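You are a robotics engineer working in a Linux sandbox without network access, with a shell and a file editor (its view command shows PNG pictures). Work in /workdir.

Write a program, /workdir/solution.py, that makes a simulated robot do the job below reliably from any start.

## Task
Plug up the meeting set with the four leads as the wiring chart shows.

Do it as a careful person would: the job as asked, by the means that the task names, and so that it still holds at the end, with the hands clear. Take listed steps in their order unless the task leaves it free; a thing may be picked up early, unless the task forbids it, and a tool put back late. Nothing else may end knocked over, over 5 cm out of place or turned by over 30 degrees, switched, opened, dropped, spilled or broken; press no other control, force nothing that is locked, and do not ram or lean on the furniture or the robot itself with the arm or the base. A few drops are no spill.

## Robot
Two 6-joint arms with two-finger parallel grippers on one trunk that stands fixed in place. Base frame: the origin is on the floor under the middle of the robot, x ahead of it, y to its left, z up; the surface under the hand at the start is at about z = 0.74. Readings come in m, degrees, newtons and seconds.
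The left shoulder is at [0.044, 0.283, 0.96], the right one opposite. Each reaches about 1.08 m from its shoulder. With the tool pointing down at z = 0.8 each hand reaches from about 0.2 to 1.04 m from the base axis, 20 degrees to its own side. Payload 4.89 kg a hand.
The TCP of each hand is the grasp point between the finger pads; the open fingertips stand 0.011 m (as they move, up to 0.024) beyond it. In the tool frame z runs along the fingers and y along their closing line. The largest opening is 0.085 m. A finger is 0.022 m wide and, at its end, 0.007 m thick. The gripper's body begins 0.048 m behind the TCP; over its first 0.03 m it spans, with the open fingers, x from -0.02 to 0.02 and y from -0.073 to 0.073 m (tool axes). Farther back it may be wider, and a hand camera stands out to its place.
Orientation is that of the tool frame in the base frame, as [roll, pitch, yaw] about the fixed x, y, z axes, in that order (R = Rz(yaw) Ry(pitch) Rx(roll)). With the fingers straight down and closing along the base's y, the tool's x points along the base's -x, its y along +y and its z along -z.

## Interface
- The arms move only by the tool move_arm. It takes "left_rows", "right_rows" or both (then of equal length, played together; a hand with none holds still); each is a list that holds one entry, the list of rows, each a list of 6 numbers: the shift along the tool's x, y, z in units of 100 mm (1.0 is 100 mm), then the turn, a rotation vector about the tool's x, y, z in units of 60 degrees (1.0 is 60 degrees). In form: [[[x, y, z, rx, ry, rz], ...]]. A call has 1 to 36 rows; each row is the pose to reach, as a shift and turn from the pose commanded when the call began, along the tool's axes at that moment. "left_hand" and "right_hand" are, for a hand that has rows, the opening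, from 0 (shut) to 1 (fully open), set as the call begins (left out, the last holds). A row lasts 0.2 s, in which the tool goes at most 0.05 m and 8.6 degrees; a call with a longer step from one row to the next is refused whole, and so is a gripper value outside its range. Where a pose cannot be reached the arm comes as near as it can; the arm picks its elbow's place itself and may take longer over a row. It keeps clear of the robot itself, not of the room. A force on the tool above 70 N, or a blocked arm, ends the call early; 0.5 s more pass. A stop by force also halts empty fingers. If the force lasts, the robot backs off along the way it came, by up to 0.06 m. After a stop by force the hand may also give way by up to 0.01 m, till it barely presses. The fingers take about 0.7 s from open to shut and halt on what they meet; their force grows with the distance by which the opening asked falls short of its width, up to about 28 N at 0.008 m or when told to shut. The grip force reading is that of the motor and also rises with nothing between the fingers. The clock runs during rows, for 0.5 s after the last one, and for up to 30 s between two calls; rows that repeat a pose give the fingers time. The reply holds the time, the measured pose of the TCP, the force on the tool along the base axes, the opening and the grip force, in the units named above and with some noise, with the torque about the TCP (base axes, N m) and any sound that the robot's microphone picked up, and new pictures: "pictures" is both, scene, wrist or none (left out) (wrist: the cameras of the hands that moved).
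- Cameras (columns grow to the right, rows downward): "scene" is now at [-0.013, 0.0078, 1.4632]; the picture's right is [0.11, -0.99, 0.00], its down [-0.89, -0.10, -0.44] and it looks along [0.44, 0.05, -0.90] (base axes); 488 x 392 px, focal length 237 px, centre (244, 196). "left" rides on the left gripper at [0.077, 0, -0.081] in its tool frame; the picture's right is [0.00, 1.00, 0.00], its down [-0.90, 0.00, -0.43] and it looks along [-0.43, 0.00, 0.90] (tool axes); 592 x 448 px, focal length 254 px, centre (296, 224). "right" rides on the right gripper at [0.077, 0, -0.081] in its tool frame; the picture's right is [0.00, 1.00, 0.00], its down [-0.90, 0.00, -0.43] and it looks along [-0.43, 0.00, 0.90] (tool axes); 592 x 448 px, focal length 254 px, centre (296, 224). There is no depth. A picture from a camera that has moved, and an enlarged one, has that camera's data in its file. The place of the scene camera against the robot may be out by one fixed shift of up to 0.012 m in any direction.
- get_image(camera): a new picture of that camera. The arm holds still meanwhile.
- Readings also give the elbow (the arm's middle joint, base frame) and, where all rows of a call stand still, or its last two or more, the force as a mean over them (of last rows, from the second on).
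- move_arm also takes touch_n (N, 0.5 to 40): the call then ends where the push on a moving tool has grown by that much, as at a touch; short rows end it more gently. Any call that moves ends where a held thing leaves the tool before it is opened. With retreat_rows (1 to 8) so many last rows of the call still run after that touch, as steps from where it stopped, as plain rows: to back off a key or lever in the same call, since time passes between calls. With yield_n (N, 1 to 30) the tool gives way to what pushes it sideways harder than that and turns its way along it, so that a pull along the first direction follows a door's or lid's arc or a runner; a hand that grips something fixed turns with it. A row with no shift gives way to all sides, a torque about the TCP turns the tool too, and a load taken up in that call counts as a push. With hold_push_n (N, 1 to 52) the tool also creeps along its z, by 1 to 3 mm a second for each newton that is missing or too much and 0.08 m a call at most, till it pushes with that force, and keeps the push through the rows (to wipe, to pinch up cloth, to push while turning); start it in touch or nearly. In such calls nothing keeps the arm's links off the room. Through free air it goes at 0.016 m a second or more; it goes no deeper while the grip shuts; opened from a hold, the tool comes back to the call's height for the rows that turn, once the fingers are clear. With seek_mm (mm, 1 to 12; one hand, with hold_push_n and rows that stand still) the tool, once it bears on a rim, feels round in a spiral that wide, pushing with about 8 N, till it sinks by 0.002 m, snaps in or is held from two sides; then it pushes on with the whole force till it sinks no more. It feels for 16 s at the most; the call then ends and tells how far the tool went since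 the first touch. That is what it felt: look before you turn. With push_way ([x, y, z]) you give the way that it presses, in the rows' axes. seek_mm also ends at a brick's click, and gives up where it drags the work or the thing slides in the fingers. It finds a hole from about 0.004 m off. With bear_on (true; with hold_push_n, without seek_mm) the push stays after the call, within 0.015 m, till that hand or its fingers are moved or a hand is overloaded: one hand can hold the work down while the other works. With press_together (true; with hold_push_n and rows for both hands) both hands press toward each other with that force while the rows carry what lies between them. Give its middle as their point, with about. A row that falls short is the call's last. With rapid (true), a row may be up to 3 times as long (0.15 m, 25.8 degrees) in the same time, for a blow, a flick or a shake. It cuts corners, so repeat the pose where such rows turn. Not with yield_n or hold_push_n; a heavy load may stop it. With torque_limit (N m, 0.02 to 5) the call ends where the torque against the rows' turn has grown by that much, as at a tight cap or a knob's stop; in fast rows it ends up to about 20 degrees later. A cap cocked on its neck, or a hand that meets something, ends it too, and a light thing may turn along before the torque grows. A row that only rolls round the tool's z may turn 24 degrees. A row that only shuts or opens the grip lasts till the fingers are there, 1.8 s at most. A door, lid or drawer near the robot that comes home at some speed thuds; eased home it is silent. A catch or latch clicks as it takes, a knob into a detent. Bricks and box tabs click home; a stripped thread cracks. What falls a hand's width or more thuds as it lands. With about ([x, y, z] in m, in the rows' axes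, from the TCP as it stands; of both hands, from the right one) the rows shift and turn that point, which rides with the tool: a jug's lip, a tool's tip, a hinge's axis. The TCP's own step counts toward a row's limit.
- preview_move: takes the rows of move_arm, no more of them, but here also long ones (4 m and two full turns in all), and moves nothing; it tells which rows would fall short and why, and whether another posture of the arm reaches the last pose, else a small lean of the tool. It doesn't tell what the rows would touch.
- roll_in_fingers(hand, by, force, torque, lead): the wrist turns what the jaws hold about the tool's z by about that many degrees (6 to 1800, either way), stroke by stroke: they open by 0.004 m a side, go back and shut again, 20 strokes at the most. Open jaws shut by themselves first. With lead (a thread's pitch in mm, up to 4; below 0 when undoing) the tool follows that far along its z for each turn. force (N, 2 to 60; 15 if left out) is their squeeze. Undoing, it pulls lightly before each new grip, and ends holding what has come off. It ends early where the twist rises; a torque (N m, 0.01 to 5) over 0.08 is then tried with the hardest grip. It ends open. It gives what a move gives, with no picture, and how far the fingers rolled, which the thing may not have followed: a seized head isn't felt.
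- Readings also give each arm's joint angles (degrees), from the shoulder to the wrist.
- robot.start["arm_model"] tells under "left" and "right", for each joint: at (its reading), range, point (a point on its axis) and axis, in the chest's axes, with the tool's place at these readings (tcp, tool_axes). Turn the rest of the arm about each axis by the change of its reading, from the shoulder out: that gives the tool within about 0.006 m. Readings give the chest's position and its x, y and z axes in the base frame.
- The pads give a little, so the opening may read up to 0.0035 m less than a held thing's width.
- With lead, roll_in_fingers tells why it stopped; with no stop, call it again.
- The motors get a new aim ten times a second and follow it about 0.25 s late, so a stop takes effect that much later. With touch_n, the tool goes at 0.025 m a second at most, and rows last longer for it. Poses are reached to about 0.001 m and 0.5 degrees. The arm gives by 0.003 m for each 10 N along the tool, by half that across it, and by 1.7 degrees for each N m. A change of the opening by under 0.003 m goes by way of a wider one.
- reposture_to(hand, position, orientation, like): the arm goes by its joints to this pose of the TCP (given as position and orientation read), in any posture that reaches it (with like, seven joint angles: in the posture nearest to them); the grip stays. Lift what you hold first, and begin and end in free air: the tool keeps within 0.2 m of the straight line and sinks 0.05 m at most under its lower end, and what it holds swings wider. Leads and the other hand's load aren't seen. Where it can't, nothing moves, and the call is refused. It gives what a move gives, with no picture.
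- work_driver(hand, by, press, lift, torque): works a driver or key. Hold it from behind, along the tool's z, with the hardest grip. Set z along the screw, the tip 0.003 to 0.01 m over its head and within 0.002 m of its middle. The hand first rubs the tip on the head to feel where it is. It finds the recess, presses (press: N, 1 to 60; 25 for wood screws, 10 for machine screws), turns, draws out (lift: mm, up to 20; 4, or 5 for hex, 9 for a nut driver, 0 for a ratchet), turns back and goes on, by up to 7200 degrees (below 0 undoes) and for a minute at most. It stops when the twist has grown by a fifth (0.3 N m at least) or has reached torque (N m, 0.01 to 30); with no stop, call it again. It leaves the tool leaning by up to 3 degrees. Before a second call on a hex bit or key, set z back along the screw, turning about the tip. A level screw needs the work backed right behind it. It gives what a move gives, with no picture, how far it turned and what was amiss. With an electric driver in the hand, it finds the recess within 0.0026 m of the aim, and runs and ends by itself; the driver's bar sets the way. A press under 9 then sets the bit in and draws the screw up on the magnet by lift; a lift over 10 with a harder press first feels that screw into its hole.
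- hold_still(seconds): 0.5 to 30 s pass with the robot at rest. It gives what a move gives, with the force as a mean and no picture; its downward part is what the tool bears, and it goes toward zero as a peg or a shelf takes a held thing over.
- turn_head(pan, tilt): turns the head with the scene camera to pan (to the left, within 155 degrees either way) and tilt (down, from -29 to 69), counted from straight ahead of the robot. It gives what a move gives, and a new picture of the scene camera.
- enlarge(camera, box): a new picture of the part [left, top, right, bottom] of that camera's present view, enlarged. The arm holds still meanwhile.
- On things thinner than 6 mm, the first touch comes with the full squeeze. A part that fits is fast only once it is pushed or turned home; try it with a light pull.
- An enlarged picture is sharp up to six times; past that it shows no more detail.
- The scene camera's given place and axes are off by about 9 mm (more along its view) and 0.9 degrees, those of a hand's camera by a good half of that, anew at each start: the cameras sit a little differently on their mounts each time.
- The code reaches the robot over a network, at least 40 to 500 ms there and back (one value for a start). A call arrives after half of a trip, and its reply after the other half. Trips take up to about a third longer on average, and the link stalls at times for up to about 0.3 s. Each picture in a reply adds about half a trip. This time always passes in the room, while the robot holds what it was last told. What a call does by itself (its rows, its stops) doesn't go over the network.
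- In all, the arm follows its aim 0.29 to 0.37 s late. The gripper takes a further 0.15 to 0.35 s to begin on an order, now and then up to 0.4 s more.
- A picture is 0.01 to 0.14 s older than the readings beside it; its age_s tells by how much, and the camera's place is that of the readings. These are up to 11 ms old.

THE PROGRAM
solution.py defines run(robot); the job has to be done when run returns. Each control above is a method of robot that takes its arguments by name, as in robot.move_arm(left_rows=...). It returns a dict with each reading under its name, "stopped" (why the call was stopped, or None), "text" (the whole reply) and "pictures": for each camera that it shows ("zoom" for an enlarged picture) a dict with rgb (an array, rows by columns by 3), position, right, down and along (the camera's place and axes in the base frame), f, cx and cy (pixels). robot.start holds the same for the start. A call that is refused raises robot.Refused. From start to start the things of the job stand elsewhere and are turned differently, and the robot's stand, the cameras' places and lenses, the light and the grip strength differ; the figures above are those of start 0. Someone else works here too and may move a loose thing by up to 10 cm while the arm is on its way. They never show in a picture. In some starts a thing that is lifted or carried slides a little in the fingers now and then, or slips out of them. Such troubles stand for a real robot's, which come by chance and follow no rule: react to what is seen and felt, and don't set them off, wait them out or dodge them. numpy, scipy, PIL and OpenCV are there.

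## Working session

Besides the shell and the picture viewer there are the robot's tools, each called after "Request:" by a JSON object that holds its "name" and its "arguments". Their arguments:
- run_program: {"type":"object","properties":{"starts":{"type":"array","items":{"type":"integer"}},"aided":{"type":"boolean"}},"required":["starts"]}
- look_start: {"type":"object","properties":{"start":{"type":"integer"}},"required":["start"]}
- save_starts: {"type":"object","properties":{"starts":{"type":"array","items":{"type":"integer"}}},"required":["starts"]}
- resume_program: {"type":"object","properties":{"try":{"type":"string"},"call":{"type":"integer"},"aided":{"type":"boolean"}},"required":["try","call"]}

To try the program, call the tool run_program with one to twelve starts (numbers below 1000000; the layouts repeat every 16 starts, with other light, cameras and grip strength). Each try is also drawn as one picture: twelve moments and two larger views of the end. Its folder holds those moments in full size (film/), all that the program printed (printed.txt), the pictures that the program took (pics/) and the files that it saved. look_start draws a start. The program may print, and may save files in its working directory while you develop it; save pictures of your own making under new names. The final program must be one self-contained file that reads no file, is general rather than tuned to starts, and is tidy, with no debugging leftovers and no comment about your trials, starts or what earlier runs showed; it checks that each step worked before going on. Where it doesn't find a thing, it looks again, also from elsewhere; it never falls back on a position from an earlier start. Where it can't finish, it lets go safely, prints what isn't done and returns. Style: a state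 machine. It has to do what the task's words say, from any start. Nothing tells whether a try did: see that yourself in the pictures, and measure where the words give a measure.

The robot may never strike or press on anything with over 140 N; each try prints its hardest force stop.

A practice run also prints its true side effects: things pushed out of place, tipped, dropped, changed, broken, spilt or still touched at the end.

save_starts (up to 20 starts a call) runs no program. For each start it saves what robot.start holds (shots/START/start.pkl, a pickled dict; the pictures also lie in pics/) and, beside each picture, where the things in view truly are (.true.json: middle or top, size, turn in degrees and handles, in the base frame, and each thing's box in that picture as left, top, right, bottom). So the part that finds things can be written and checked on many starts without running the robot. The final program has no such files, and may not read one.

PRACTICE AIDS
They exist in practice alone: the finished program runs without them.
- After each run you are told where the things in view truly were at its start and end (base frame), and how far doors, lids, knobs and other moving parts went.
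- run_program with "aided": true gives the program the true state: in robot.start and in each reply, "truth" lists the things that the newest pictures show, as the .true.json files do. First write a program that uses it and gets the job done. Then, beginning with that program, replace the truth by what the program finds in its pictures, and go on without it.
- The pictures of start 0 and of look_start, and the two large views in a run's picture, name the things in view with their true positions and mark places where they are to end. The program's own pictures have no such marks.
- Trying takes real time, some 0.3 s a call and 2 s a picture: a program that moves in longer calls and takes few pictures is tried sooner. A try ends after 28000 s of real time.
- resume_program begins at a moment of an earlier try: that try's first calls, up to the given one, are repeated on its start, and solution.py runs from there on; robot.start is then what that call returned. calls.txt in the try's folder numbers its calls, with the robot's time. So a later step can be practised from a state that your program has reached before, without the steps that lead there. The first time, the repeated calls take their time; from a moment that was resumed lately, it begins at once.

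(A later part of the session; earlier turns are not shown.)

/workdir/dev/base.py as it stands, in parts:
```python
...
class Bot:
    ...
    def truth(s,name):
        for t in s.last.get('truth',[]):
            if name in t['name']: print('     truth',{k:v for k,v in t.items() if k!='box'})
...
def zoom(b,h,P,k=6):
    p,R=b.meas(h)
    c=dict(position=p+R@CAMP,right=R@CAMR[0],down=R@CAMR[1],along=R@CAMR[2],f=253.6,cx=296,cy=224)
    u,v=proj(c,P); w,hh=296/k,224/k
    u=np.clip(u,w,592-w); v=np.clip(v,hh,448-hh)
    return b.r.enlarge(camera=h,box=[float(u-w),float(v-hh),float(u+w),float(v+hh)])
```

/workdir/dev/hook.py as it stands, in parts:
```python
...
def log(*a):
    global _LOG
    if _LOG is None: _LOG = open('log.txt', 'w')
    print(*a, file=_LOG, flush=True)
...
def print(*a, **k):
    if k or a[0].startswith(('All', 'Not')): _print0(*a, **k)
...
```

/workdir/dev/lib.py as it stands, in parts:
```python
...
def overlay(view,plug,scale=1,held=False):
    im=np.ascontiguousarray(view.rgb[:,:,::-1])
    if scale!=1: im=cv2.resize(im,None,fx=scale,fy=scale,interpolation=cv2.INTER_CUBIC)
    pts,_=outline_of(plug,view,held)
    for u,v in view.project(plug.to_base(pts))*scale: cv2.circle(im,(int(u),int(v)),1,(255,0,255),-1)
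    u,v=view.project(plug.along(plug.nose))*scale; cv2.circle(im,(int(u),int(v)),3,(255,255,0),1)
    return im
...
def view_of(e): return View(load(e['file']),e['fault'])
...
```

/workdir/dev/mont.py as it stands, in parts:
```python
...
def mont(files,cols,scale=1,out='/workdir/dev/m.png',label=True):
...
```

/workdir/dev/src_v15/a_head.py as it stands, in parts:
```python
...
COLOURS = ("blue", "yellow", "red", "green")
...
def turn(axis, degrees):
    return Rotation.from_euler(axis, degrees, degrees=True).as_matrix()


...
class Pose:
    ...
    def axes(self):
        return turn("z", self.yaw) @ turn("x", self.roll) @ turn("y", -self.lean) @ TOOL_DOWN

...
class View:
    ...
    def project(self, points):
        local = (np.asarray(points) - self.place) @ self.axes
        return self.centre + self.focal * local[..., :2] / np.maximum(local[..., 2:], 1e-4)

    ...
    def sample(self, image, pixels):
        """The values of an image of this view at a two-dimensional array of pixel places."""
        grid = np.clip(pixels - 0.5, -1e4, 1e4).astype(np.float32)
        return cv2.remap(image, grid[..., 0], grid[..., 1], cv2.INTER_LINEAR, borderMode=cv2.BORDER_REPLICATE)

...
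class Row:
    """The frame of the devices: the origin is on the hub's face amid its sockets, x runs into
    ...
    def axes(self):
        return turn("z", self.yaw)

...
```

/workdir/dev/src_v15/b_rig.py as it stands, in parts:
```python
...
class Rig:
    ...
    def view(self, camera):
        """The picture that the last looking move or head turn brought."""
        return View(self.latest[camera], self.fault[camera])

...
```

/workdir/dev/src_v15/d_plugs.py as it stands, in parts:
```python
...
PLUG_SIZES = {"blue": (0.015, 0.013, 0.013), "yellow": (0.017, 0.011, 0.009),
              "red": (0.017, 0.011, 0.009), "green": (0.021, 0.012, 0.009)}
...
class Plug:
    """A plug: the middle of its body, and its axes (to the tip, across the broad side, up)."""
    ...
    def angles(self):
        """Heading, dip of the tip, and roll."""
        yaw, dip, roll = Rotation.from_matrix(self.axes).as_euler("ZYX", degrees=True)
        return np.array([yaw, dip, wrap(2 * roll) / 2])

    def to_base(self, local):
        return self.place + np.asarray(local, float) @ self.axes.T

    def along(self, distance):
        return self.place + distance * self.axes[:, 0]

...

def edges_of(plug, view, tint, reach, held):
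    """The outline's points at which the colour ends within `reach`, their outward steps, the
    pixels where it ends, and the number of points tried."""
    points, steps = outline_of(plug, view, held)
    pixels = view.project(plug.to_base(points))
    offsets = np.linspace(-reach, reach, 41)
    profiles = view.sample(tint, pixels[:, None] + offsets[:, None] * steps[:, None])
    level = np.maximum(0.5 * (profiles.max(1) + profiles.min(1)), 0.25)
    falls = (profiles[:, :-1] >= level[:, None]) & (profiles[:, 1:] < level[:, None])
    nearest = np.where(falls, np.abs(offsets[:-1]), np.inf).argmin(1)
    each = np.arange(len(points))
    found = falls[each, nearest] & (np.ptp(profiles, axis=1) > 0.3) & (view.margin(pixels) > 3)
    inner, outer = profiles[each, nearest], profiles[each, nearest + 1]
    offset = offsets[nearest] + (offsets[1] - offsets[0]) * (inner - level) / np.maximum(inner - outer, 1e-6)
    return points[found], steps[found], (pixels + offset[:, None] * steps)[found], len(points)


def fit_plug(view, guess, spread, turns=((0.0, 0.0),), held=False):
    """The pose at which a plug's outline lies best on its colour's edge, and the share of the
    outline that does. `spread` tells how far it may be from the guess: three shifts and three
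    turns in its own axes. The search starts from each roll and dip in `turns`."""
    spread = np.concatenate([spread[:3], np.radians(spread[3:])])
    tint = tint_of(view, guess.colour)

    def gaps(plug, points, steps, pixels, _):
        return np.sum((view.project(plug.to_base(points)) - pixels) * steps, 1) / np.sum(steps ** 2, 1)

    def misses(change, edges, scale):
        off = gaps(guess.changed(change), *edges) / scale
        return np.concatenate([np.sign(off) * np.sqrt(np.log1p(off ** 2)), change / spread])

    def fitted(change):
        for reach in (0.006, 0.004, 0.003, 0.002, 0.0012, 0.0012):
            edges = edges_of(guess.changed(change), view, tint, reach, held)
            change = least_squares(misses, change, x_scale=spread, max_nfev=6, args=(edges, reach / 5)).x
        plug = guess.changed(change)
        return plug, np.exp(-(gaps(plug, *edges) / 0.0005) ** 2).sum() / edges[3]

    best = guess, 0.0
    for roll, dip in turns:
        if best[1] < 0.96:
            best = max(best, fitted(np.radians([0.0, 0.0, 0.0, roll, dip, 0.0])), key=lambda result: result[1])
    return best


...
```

```bash
cd /workdir && cat >> dev/lib.py <<'E'
def fits_of(d):
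    """every logged fit of a run: state, picture file, fault, guess, fitted plug, truth"""
    txt=open(d+'/log.txt').read()
    cal={m[1]:(Row(np.array(eval('['+m[2]+']')),float(m[3])),np.array(m[4].split(),float)) for m in re.finditer(r'   (left|right) Row\(origin=array\(\[(.*?)\]\), yaw=(\S+)\) \[(.*?)\]',txt)}
    mean=Row(np.mean([r[0].origin for r in cal.values()],0),np.mean([r[0].yaw for r in cal.values()]))
    zs=sorted(glob.glob(d+'/pics/*zoom.png')); k=0; out=[]; state=None; nth=0
    for l in txt.splitlines():
        if re.match(r'[A-Z_]+ \(t=',l): state=l.split()[0]; nth=0
        m=re.match(r'    #(\d+) enlarge (\w+)',l)
        if m: f=zs[k]; k+=1; cam=m[2]; call=int(m[1]); truth=[]
        m=re.match(r'      truth \[(.*?)\] yaw (\S+) tilt (\S+)',l)
        if m: truth.append((mean.to_base(np.array(m[1].split(),float)/1000),float(m[2]),float(m[3])))
        m=re.match(r'      fit (\w+) \[(.*?)\] \[(.*?)\] share (\S+)  change \[(.*?)\] \[(.*?)\]',l)
        if m:
            p=Plug(m[1],mean.to_base(np.array(m[2].split(),float)/1000),Rotation.from_euler('ZYX',np.array(m[3].split(),float),degrees=True).as_matrix())
            ax=p.axes@Rotation.from_rotvec(-np.array(m[6].split(),float),degrees=True).as_matrix()
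            g=Plug(m[1],p.place-ax@np.array(m[5].split(),float)/1000,ax)
            t=min(truth,key=lambda t:np.linalg.norm(t[0]-p.place)) if truth else None
            out.append(dict(run=d.split('/')[-1],state=state,nth=nth,call=call,file=f,fault=cal[cam][1],row=cal[cam][0],cam=cam,guess=g,plug=p,share=float(m[4]),truth=t)); nth+=1
    return out
E
cat > dev/t_held2.py <<'E'
exec(open('/workdir/dev/lib.py').read())
np.set_printoptions(precision=1)
state=sys.argv[1]
res=[]
for d in sorted(glob.glob('/workdir/runs/01[56]_*')):
    for e in fits_of(d):
        if e['state']!=state or not e['truth'] or (state=='INSPECT' and e['nth']!=1): continue
        v=view_of(e)
        if state=='ALIGN': p,s=fit_plug(v,e['plug'],np.array([0.004,0.001,0.004,1.5,15,1.5]),held=True)
        else: p,s=fit_plug(v,e['plug'],np.array([0.005,0.005,0.003,15,10,10]))
        off=(PLUG_SIZES[p.colour][2]-0.010)/2
        err=(p.along(off)-e['truth'][0])@turn('z',p.angles[0])*1000; old=(e['plug'].along(off)-e['truth'][0])@turn('z',p.angles[0])*1000
        res.append((e['run'],e['call'],p.colour,old,err,e['share'],s,e['plug'].angles[1],p.angles[1],e['truth'][2]))
for r in res:
    if np.abs(r[4]).max()>2 or r[6]<0.9: print(*r[:5],'%.2f %.2f  dip %.1f %.1f tilt %.0f'%r[5:])
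for c in COLOURS:
    a=np.array([r[3] for r in res if r[2]==c and r[5]>.6]);b=np.array([r[4] for r in res if r[2]==c and r[5]>.6])
    print(c,len(a),'old',a.mean(0),a.std(0),'new',b.mean(0),b.std(0),'share %.2f %.2f'%(np.mean([r[5] for r in res if r[2]==c]),np.mean([r[6] for r in res if r[2]==c])))
E
python3 - <<'E'
import re
s=open('/workdir/src/d_plugs.py').read()
old=s[s.index('def edges_of'):s.index('def fit_plug')]
new='''def half_way(view, pixels, steps):
    """The pixels, moved along their steps to where the inner and the outer colour mix evenly."""
    ways = steps / np.linalg.norm(steps, axis=1, keepdims=True)
    colours = view.sample(view.rgb, pixels[:, None] + np.linspace(-4.5, 4.5, 10)[:, None] * ways[:, None]).astype(float)
    contrast = colours[:, 0] - colours[:, -1]
    mix = np.sum((colours.mean(1) - colours[:, -1]) * contrast, 1) / (np.sum(contrast ** 2, 1) + 1.0)
    return pixels + np.clip(10.0 * (mix - 0.5), -3.0, 3.0)[:, None] * ways


'''+old.replace("(pixels + offset[:, None] * steps)[found]","half_way(view, pixels + offset[:, None] * steps, steps)[found]")
open('/workdir/src/d_plugs.py','w').write(s.replace(old,new))
E
time python3 dev/t_held2.py ALIGN
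```

```text
015_start0 33 blue [ 3.2 -0.3 -2.8] [ 4.1 -0.2 -3.4] 0.96 0.93  dip -2.9 -3.2 tilt 90
015_start0 37 blue [ 3.1  0.1 -3.2] [ 3.3  0.1 -3.3] 0.96 0.94  dip 0.0 -0.0 tilt 87
015_start0 42 blue [ 3.5 -0.1 -2.8] [ 3.7 -0.1 -2.9] 0.96 0.94  dip 0.8 0.9 tilt 86
015_start0 48 blue [ 3.4  0.1 -2.8] [ 3.5  0.1 -2.8] 0.96 0.94  dip -0.6 -0.0 tilt 87
015_start0 52 blue [ 3.4 -0.4 -2.9] [ 3.3 -0.4 -2.7] 0.96 0.94  dip 0.2 0.5 tilt 87
015_start0 205 blue [ 0.9 -0.4 -1.3] [ 1.6 -0.3 -2. ] 0.94 0.96  dip 0.1 -1.3 tilt 90
015_start1 50 blue [ 2.4  0.3 -1.3] [ 2.5  0.3 -1.3] 0.96 0.95  dip -1.1 -1.1 tilt 90
015_start1 69 blue [ 2.3 -0.8 -0.8] [ 2.9 -0.8 -1.3] 0.99 0.96  dip 1.0 0.9 tilt 89
015_start1 87 green [ 2.7 -1.1 -1.3] [ 2.6 -1.1 -1.2] 0.99 0.96  dip 0.6 0.8 tilt 89
015_start1 125 yellow [ 2.7  0.  -0.9] [ 2.  -0.  -0.3] 0.99 0.98  dip -0.3 -0.0 tilt 90
015_start1 162 red [ 1.1 -0.7 -0.7] [ 2.1 -0.7 -1.4] 0.99 0.97  dip 0.0 -0.7 tilt 90
015_start1 182 red [ 1.5 -0.1 -0.4] [ 2.3  0.  -1. ] 0.99 0.98  dip -0.1 -0.6 tilt 90
015_start2 50 blue [ 2.1  0.4 -1. ] [ 2.6  0.4 -1.4] 0.99 0.95  dip -2.5 -3.0 tilt 93
015_start2 106 yellow [ 2.3  0.5 -1.5] [ 2.   0.4 -1.1] 0.99 0.98  dip 0.5 0.3 tilt 89
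015_start3 126 green [ 2.5  0.6 -1. ] [ 2.6  0.5 -1.1] 0.99 0.97  dip 0.5 0.5 tilt 89
015_start3 146 green [ 2.6  0.3 -1. ] [ 3.   0.2 -1.4] 0.99 0.97  dip 0.7 0.4 tilt 89
015_start3 167 red [ 1.3 -0.1 -0.1] [ 2.2 -0.2 -0.8] 0.99 0.98  dip 0.0 -0.5 tilt 90
015_start3 187 red [ 2.4 -0.1 -1. ] [ 3.  -0.2 -1.5] 0.99 0.97  dip -0.5 -1.0 tilt 90
015_start4 33 blue [ 1.9 -0.4 -0.4] [ 2.6 -0.3 -1.1] 0.99 0.96  dip -0.9 -1.3 tilt 91
015_start5 105 blue [ 1.7 -0.4 -1.1] [ 2.7 -0.5 -2. ] 0.96 0.95  dip -2.3 -2.7 tilt 91
015_start6 89 red [1.8 0.  0. ] [ 2.7  0.1 -0.8] 1.00 0.98  dip 0.1 -0.7 tilt 90
015_start6 107 red [ 1.8  1.  -0.2] [ 2.5  1.1 -0.7] 0.98 0.96  dip 0.6 -0.0 tilt 89
015_start6 216 blue [ 2.   0.6 -0.8] [ 2.7  0.7 -1.4] 1.00 0.97  dip 1.6 1.2 tilt 88
015_start7 87 blue [ 1.9  0.8 -0.9] [ 2.7  0.8 -1.6] 0.98 0.96  dip -0.6 -1.3 tilt 90
015_start7 230 blue [ 2.1  0.3 -1.7] [ 3.2  0.4 -2.6] 0.97 0.95  dip -0.8 -1.5 tilt 90
016_start11 50 blue [ 1.9  0.8 -2.6] [ 1.9  0.8 -2.6] 0.96 0.93  dip -0.9 -0.7 tilt 89
016_start11 87 red [1.7 2.1 0.4] [ 2.3  2.1 -0.1] 0.99 0.98  dip -0.3 -0.6 tilt 90
016_start11 105 red [1.8 2.4 0.9] [2.4 2.4 0.4] 0.99 0.98  dip 0.5 -0.0 tilt 90
016_start11 165 green [ 2.3  2.3 -0.8] [ 2.3  2.3 -0.8] 1.00 0.98  dip 0.3 0.0 tilt 90
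016_start11 185 green [ 2.5  1.5 -0.6] [ 2.3  1.5 -0.5] 0.99 0.97  dip 2.0 2.0 tilt 88
016_start12 33 blue [1.5 0.7 0.3] [ 2.   0.8 -0.1] 0.99 0.96  dip -0.1 -0.5 tilt 90
016_start12 167 yellow [ 2.4  0.2 -0.4] [ 2.4  0.3 -0.3] 0.99 0.98  dip 0.5 0.2 tilt 89
016_start13 50 blue [ 4.5  0.6 -3.3] [ 5.8  0.8 -4.5] 0.91 0.91  dip -2.3 -3.5 tilt 89
016_start13 54 blue [ 4.5  0.8 -3.3] [ 6.2  1.  -4.8] 0.92 0.92  dip -0.1 -2.1 tilt 87
016_start13 59 blue [ 4.4  0.9 -3.7] [ 5.5  1.1 -4.7] 0.92 0.90  dip -0.6 -2.2 tilt 87
016_start13 63 blue [ 4.7  0.8 -3.8] [ 5.8  0.9 -4.7] 0.91 0.91  dip -0.7 -1.6 tilt 87
016_start13 67 blue [ 4.5  0.8 -2.9] [ 6.3  1.  -4.5] 0.92 0.92  dip 1.6 -0.4 tilt 85
016_start13 89 blue [ 4.   0.9 -3.5] [ 6.   1.2 -5.2] 0.91 0.90  dip -3.2 -5.3 tilt 89
016_start13 95 blue [ 4.4  0.4 -2.9] [ 6.1  0.6 -4.5] 0.91 0.91  dip -0.8 -2.7 tilt 87
016_start13 101 blue [ 4.2  1.1 -3.7] [ 5.4  1.3 -4.8] 0.91 0.91  dip 0.7 -0.4 tilt 85
016_start13 107 blue [ 4.5  1.  -3.4] [ 5.6  1.2 -4.4] 0.92 0.90  dip -0.7 -1.3 tilt 86
016_start13 111 blue [ 4.5  0.5 -3.1] [ 6.   0.7 -4.4] 0.91 0.91  dip 0.5 -0.7 tilt 86
016_start13 133 yellow [ 2.9  0.8 -1.7] [ 3.2  1.  -2. ] 0.96 0.94  dip -1.7 -2.3 tilt 90
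016_start13 247 blue [ 4.   0.5 -2.9] [ 5.9  0.8 -4.3] 0.91 0.89  dip -3.4 -4.8 tilt 90
016_start13 252 blue [ 3.4  1.1 -3. ] [ 5.2  1.3 -4.6] 0.92 0.90  dip 0.4 -1.1 tilt 87
016_start13 258 blue [ 4.3  1.  -2.6] [ 5.6  1.1 -3.7] 0.91 0.90  dip -0.2 -1.1 tilt 87
016_start13 262 blue [ 4.7  1.4 -3.4] [ 6.2  1.6 -4.6] 0.91 0.91  dip -0.4 -1.4 tilt 87
016_start13 266 blue [ 4.1  0.6 -2.6] [ 5.   0.7 -3.4] 0.91 0.91  dip -0.2 -0.5 tilt 87
016_start13 288 blue [ 3.7  0.5 -2.7] [ 5.2  0.7 -3.9] 0.91 0.90  dip -3.4 -4.6 tilt 90
016_start13 292 blue [ 4.   0.6 -2.8] [ 5.5  0.8 -4.2] 0.92 0.91  dip 0.3 -1.1 tilt 86
016_start13 296 blue [ 4.2  1.2 -3.1] [ 5.8  1.4 -4.5] 0.92 0.91  dip 1.0 -0.4 tilt 86
016_start13 300 blue [ 4.7  0.8 -2.6] [ 6.3  1.  -3.9] 0.91 0.92  dip -0.3 -1.4 tilt 87
016_start13 304 blue [ 4.4  0.5 -3. ] [ 5.7  0.7 -4.1] 0.91 0.91  dip 0.2 -0.5 tilt 86
016_start13 339 blue [ 2.8  0.4 -3.1] [ 4.4  0.6 -4.7] 0.92 0.91  dip -3.2 -5.6 tilt 89
016_start13 420 blue [ 6.5  1.1 -5.6] [ 6.9  1.2 -6. ] 0.56 0.54  dip -3.3 -4.8 tilt 87
016_start13 449 yellow [ 4.2  0.6 -1.8] [ 3.8  0.6 -1.6] 0.96 0.94  dip -1.6 -1.1 tilt 89
016_start13 468 blue [ 4.4  0.8 -2.8] [ 5.6  1.  -3.7] 0.91 0.90  dip -5.5 -7.1 tilt 92
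016_start13 470 blue [ 4.2  1.3 -3.7] [ 5.3  1.4 -4.8] 0.92 0.91  dip -0.1 -1.9 tilt 86
016_start13 475 blue [ 3.6  1.1 -3.1] [ 4.7  1.3 -4.2] 0.91 0.90  dip 0.8 -0.9 tilt 86
016_start13 479 blue [ 3.7  1.  -3.3] [ 5.1  1.2 -4.5] 0.92 0.91  dip -0.5 -2.6 tilt 87
016_start13 483 blue [ 4.3  1.1 -3. ] [ 5.6  1.2 -4.2] 0.91 0.90  dip -0.8 -2.3 tilt 87
016_start13 488 blue [ 4.3  1.1 -3.3] [ 5.6  1.2 -4.6] 0.91 0.91  dip 0.8 -1.0 tilt 86
016_start13 512 blue [ 4.3  0.7 -3. ] [ 5.8  0.9 -4.2] 0.91 0.91  dip -3.2 -5.0 tilt 90
016_start14 200 yellow [ 1.8 -0.8 -2.1] [ 2.1 -0.8 -2.3] 0.94 0.93  dip -3.5 -4.0 tilt 92
016_start15 33 blue [ 1.3  0.5 -2. ] [ 1.9  0.5 -2.4] 0.97 0.94  dip -1.7 -2.1 tilt 90
016_start15 52 blue [ 2.1  0.7 -0. ] [ 2.4  0.7 -0.3] 0.99 0.96  dip 0.8 1.1 tilt 89
016_start15 72 green [1.6 0.5 0.2] [ 2.   0.4 -0.1] 0.99 0.98  dip -3.4 -4.0 tilt 93
016_start15 167 red [ 0.3  0.6 -1.3] [ 1.3  0.5 -2.3] 0.99 0.98  dip -9.6 -12.1 tilt 99
016_start15 169 red [ 0.2  1.3 -2.1] [ 0.7  1.3 -3. ] 0.98 0.98  dip -0.7 -2.4 tilt 90
016_start8 51 blue [ 2.   0.5 -1. ] [ 2.7  0.5 -1.6] 0.96 0.94  dip -1.5 -2.1 tilt 90
blue 64 old [ 2.7  0.5 -1.9] [1.6 0.6 1.3] new [ 3.7  0.5 -2.8] [1.9 0.6 1.6] share 0.94 0.93
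yellow 34 old [ 1.5  0.  -1. ] [0.9 0.6 0.6] new [ 1.2  0.  -0.7] [0.9 0.6 0.6] share 0.99 0.98
red 34 old [ 0.6  0.2 -0.4] [0.8 0.7 0.7] new [ 1.2  0.2 -1. ] [0.8 0.7 0.7] share 0.99 0.97
green 31 old [ 1.1  0.1 -0.8] [1.  0.8 0.5] new [ 0.9  0.1 -0.6] [1.1 0.8 0.5] share 0.99 0.96
real	0m30.570s
user	0m27.738s
sys	0m1.870s
```

```bash
cd /workdir && cp dev/src_v15/d_plugs.py src/d_plugs.py && cat > dev/t_x.py <<'E'
exec(open('/workdir/dev/lib.py').read())
ims=[]
for r,c in (('016_start13',50),('015_start0',33)):
    e=[e for e in fits_of('/workdir/runs/'+r) if e['call']==c][0]; v=view_of(e); print(e['fault'])
    for p in (e['plug'],e['guess']):
        im=overlay(v,p,4,True); u,w=(v.project(e['plug'].place)*4).astype(int)
        im=im[max(0,w-560):w+440,u-380:u+380]; ims.append(np.clip(im*1.6,0,255).astype(np.uint8))
mont(ims,4,0.52)
E
python3 dev/t_x.py
```

```text
[-0.0099 -0.0034 -0.0067  0.0018  0.0073  0.0004  0.0038]
[-0.002  -0.0017 -0.0075 -0.0047 -0.0058 -0.0059  0.0005]
```

View /workdir/dev/m.png

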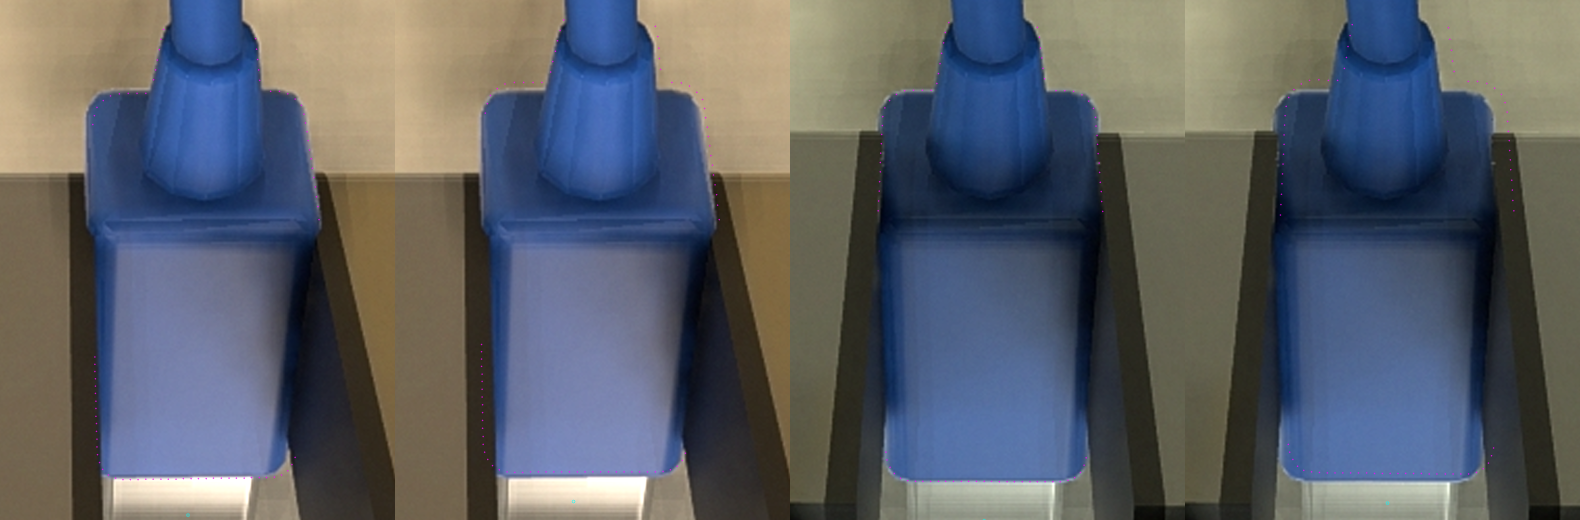

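```bash
cd /workdir && wc -l src/*.py && cat build.sh && cat src/a_head.py src/b_rig.py
```

```text
  170 src/a_head.py
  139 src/b_rig.py
   99 src/c_set.py
  256 src/d_plugs.py
   33 src/e_chart.py
  384 src/f_plan.py
  382 src/g_job.py
 1463 total
#!/bin/bash
cd /workdir
cat src/*.py > solution.py
for f in "$@"; do cat dev/$f.py >> solution.py; done
python3 -m py_compile solution.py && wc -l solution.py
"""Plug up the meeting set: four leads, eight sockets, as the wiring chart shows.

Lengths are in metres and angles in degrees unless a name says otherwise.
"""
import itertools
from collections import Counter
from contextlib import suppress
from dataclasses import dataclass, replace
from enum import Enum, auto
from functools import cache

import cv2
import numpy as np
from scipy import ndimage
from scipy.optimize import least_squares
from scipy.spatial.transform import Rotation

# ---------------------------------------------------------------- the robot

HANDS = ("left", "right")
SIDE = {"left": 1.0, "right": -1.0}
UP = np.array([0.0, 0.0, 1.0])
FULL_OPENING = 0.085
FINGER_REACH = 0.0245          # from the TCP to the ends of nearly shut fingers
FINGER_HALF_WIDTH = 0.011
WRIST_BEHIND = 0.242           # from the TCP back to the middle of the wrist
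CAMERA_ON_TOOL = np.array([0.077, 0.0, -0.081])
CAMERA_AXES_ON_TOOL = np.array([[0.0, -0.9027, -0.4303], [1.0, 0.0, 0.0], [0.0, -0.4303, 0.9027]])
NOMINAL_TABLE = 0.74

# ---------------------------------------------------------------- the meeting set

SOCKET_HEIGHT = 0.032          # above the table
# Along the row of devices from the middle of the hub, from left to right.
SOCKET_PLACES = np.array([0.275, 0.170, 0.072, 0.024, -0.024, -0.072, -0.155, -0.267])
SOCKET_NAMES = ("network box", "speaker", "hub port 1", "hub port 2", "hub port 3", "hub port 4",
                "camera", "screen")
COLOURS = ("blue", "yellow", "red", "green")


class Trouble(Exception):
    """A step did not work."""


# ---------------------------------------------------------------- geometry

def turn(axis, degrees):
    return Rotation.from_euler(axis, degrees, degrees=True).as_matrix()


def wrap(degrees):
    return (degrees + 180.0) % 360.0 - 180.0


def heading(degrees):
    return np.array([np.cos(np.radians(degrees)), np.sin(np.radians(degrees)), 0.0 * degrees])


TOOL_DOWN = np.diag([-1.0, 1.0, -1.0])


@dataclass(frozen=True)
class Pose:
    """A pose of the tool. At yaw 0 its camera is on the robot's side and looks ahead; a lean
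    takes the wrist back toward that side; a roll tips the closing line out of the level."""
    place: np.ndarray
    yaw: float = 0.0
    lean: float = 0.0
    roll: float = 0.0

    @property
    def axes(self):
        return turn("z", self.yaw) @ turn("x", self.roll) @ turn("y", -self.lean) @ TOOL_DOWN

    @property
    def angles(self):
        return np.array([self.yaw, self.lean, self.roll])

    def shifted(self, by):
        return replace(self, place=self.place + by)

    def at_height(self, z):
        return replace(self, place=np.array([self.place[0], self.place[1], z]))

    def steps_to(self, other, stride, swing):
        """Even steps, no longer than these, that end at another pose."""
        shift, twist = other.place - self.place, other.angles - self.angles
        count = int(np.ceil(max(1.0, np.linalg.norm(shift) / stride, np.abs(twist).sum() / swing)))
        return [Pose(self.place + shift * k / count, *(self.angles + twist * k / count)) for k in range(1, count + 1)]

    @staticmethod
    def from_axes(place, axes, near_yaw):
        yaw, roll, pitch = Rotation.from_matrix(axes @ TOOL_DOWN).as_euler("ZXY", degrees=True)
        return Pose(np.array(place, float), near_yaw + wrap(yaw - near_yaw), -pitch, roll)


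class View:
    """A picture with its camera. `fault` is the camera's error in its own axes: shift (3),
    turn in radians (3) and share of the focal length."""

    def __init__(self, picture, fault=np.zeros(7)):
        self.picture = picture
        self.rgb = np.asarray(picture["rgb"])
        left, _, right = np.linalg.svd(np.stack([picture[k] for k in ("right", "down", "along")], 1))
        axes = left @ right
        self.place = np.asarray(picture["position"]) + axes @ fault[:3]
        self.axes = axes @ Rotation.from_rotvec(fault[3:6]).as_matrix()
        self.focal = picture["f"] * (1.0 + fault[6])
        self.centre = np.array([picture["cx"], picture["cy"]], float)
        self.size = np.array(self.rgb.shape[1::-1])

    def project(self, points):
        local = (np.asarray(points) - self.place) @ self.axes
        return self.centre + self.focal * local[..., :2] / np.maximum(local[..., 2:], 1e-4)

    def ray(self, pixels):
        flat = (np.asarray(pixels, float) - self.centre) / self.focal
        return np.concatenate([flat, np.ones_like(flat[..., :1])], -1) @ self.axes.T

    def on_level(self, pixels, z):
        ray = self.ray(pixels)
        return self.place + ray * (z - self.place[2]) / ray[..., 2:]

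    def margin(self, pixels):
        """How far these pixels lie inside the picture."""
        return np.minimum(pixels, self.size - pixels).min(-1)

    def sample(self, image, pixels):
        """The values of an image of this view at a two-dimensional array of pixel places."""
        grid = np.clip(pixels - 0.5, -1e4, 1e4).astype(np.float32)
        return cv2.remap(image, grid[..., 0], grid[..., 1], cv2.INTER_LINEAR, borderMode=cv2.BORDER_REPLICATE)

    def box_round(self, points):
        """The box, of the picture's own shape, to enlarge so that it holds these points."""
        pixels = self.project(points).reshape(-1, 2)
        low, high = pixels.min(0), pixels.max(0)
        half = self.size / 2 * np.clip(((high - low) / self.size).max(), 1 / 6, 1.0)
        middle = np.clip((low + high) / 2, half, self.size - half)
        return [float(v) for v in (*(middle - half), *(middle + half))]


def box_corners(low, high):
    return np.array(list(itertools.product(*zip(low, high))), float)


@dataclass(frozen=True)
class Row:
    """The frame of the devices: the origin is on the hub's face amid its sockets, x runs into
    the faces and y to the left."""
    origin: np.ndarray
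    yaw: float

    @property
    def axes(self):
        return turn("z", self.yaw)

    @property
    def table(self):
        return self.origin[2] - SOCKET_HEIGHT

    def to_base(self, local):
        return self.origin + np.asarray(local, float) @ self.axes.T

    def to_local(self, points):
        return (np.asarray(points) - self.origin) @ self.axes

    def sockets(self):
        return self.to_base(np.outer(SOCKET_PLACES, [0.0, 1.0, 0.0]))


# ---------------------------------------------------------------- arms and cameras

class Rig:
    """The robot's controls, in poses of the base frame."""

    def __init__(self, robot):
        self.robot = robot
        self.reading = robot.start
        self.yaw = dict.fromkeys(HANDS, 0.0)
        self.fault = {camera: np.zeros(7) for camera in (*HANDS, "scene")}
        self.latest = dict(robot.start["pictures"])
        self.sounds = []

    def call(self, control, **arguments):
        try:
            reply = getattr(self.robot, control)(**arguments)
        except self.robot.Refused as refusal:
            raise Trouble(f"{control} was refused: {refusal}") from refusal
        self.latest.update(reply.get("pictures") or {})
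        self.sounds += [line for line in reply["text"].splitlines() if line.startswith("heard")]
        return reply

    def heard(self, sound):
        """Whether this sound has come since it was last asked about."""
        before = len(self.sounds)
        self.sounds = [line for line in self.sounds if sound not in line]
        return len(self.sounds) < before

    def pose(self, hand):
        axes = Rotation.from_euler("xyz", self.reading[hand + "_orientation"], degrees=True).as_matrix()
        return Pose.from_axes(self.reading[hand + "_position"], axes, self.yaw[hand])

    def opening(self, hand):
        return self.reading[hand + "_gripper_width"]

    def stretch(self, hand, pose):
        """The level way from an arm's upright first axis to its wrist."""
        axis = self.robot.start["arm_model"][hand]["point"][0]
        return (pose.place - WRIST_BEHIND * pose.axes[:, 2] - axis) * [1.0, 1.0, 0.0]

    def steps(self, hand, start, poses, stride, swing):
        """Short steps through the poses that keep the wrist away from the arm's own axis."""
        steps = [start]
        for goal in poses:
            start = steps[-1]
            least = min(0.33, *(np.linalg.norm(self.stretch(hand, end)) for end in (start, goal)))
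            for step in start.steps_to(goal, 0.95 * stride, swing):
                way = self.stretch(hand, step)
                steps += steps[-1].steps_to(step.shifted(way * max(0.0, least / np.linalg.norm(way) - 1.0)), stride, swing + 0.1)
        return steps[1:]

    def rows(self, hand, poses):
        start = self.pose(hand)
        shifts = [start.axes.T @ (pose.place - start.place) * 10.0 for pose in poses]
        twists = [Rotation.from_matrix(start.axes.T @ pose.axes).as_rotvec(degrees=True) / 60.0 for pose in poses]
        return [np.hstack([shifts, twists]).tolist()]

    def move(self, paths, stride=0.04, rest=1, opening=None, look=False, touch=None):
        """Lead each hand in `paths` through its poses. Tells whether a touch ended the move."""
        steps = {hand: self.steps(hand, self.pose(hand), poses, stride, 8.0) for hand, poses in paths.items()}
        count = max(map(len, steps.values())) + rest
        steps = {hand: poses + poses[-1:] * (count - len(poses)) for hand, poses in steps.items()}
        wide_turn = any(np.ptp([pose.yaw for pose in poses]) > 150.0 for poses in steps.values())
        for part in np.array_split(np.arange(count), np.ceil(count / (20 if wide_turn else 32))):
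            parts = {hand: self.pose(hand).steps_to(poses[part[0]], 0.048, 8.5) + poses[part[0] + 1:part[-1] + 1]
                     for hand, poses in steps.items()}
            longest = max(map(len, parts.values()))
            arguments = {hand + "_rows": self.rows(hand, poses + poses[-1:] * (longest - len(poses)))
                         for hand, poses in parts.items()}
            if opening is not None:
                arguments.update({hand + "_hand": opening / FULL_OPENING for hand in paths})
            if look and part[-1] == count - 1:
                arguments["pictures"] = "wrist"
            if touch:
                arguments["touch_n"] = touch
            self.reading = self.call("move_arm", **arguments)
            for hand, poses in parts.items():
                self.yaw[hand] = poses[len(poses) // 2].yaw
                self.yaw[hand] = self.pose(hand).yaw
            stopped = self.reading["stopped"]
            if stopped and touch and "as was asked" in stopped:
                return True
            if stopped or "out of reach" in self.reading["text"]:
                raise Trouble(stopped or "the arm fell short")
        return False

    def go(self, hand, *poses, **options):
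        return self.move({hand: list(poses)}, **options)

    def settle(self, hand, pose):
        """Go to a pose and take out what the arm stays short of it."""
        for _ in range(3):
            self.go(hand, pose, stride=0.01)
            if np.linalg.norm(self.pose(hand).place - pose.place) < 0.0009:
                return

    def set_fingers(self, hand, opening):
        """Open or shut the fingers, and wait till they stand. Gives the opening."""
        for _ in range(3):
            self.go(hand, self.pose(hand), opening=opening, rest=3)
            if abs(self.opening(hand) - opening) < 0.002 or self.reading[hand + "_finger_force"] > 10.0:
                break
        return self.opening(hand)

    def reaches(self, hand, poses):
        if not all(0.30 < np.linalg.norm(self.stretch(hand, pose)) < 0.87 for pose in poses):
            return False
        steps = self.steps(hand, self.pose(hand), poses, 0.12, 45.0)
        try:
            return "fall short" not in self.call("preview_move", **{hand + "_rows": self.rows(hand, steps)})["text"]
        except Trouble:
            return False

    def reposture(self, hand, pose):
        """Go by the joints, to a posture like the one at the start."""
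        self.reading = self.call("reposture_to", hand=hand, position=pose.place.tolist(),
                                 orientation=Rotation.from_matrix(pose.axes).as_euler("xyz", degrees=True).tolist(),
                                 like=list(self.robot.start[hand + "_joint angles"]))
        self.yaw[hand] = pose.yaw

    def turn_head(self, pan, tilt):
        self.reading = self.call("turn_head", pan=pan, tilt=tilt)

    def view(self, camera):
        """The picture that the last looking move or head turn brought."""
        return View(self.latest[camera], self.fault[camera])

    def enlarge(self, camera, points):
        """An enlarged picture of these points of the base frame."""
        picture = self.latest[camera]
        if camera in HANDS:
            pose = self.pose(camera)
            right, down, along = (pose.axes @ CAMERA_AXES_ON_TOOL).T
            picture = {**picture, "right": right, "down": down, "along": along,
                       "position": pose.place + pose.axes @ CAMERA_ON_TOOL}
        box = View(picture, self.fault[camera]).box_round(points)
        return View(self.call("enlarge", camera=camera, box=box)["pictures"]["zoom"], self.fault[camera])
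```

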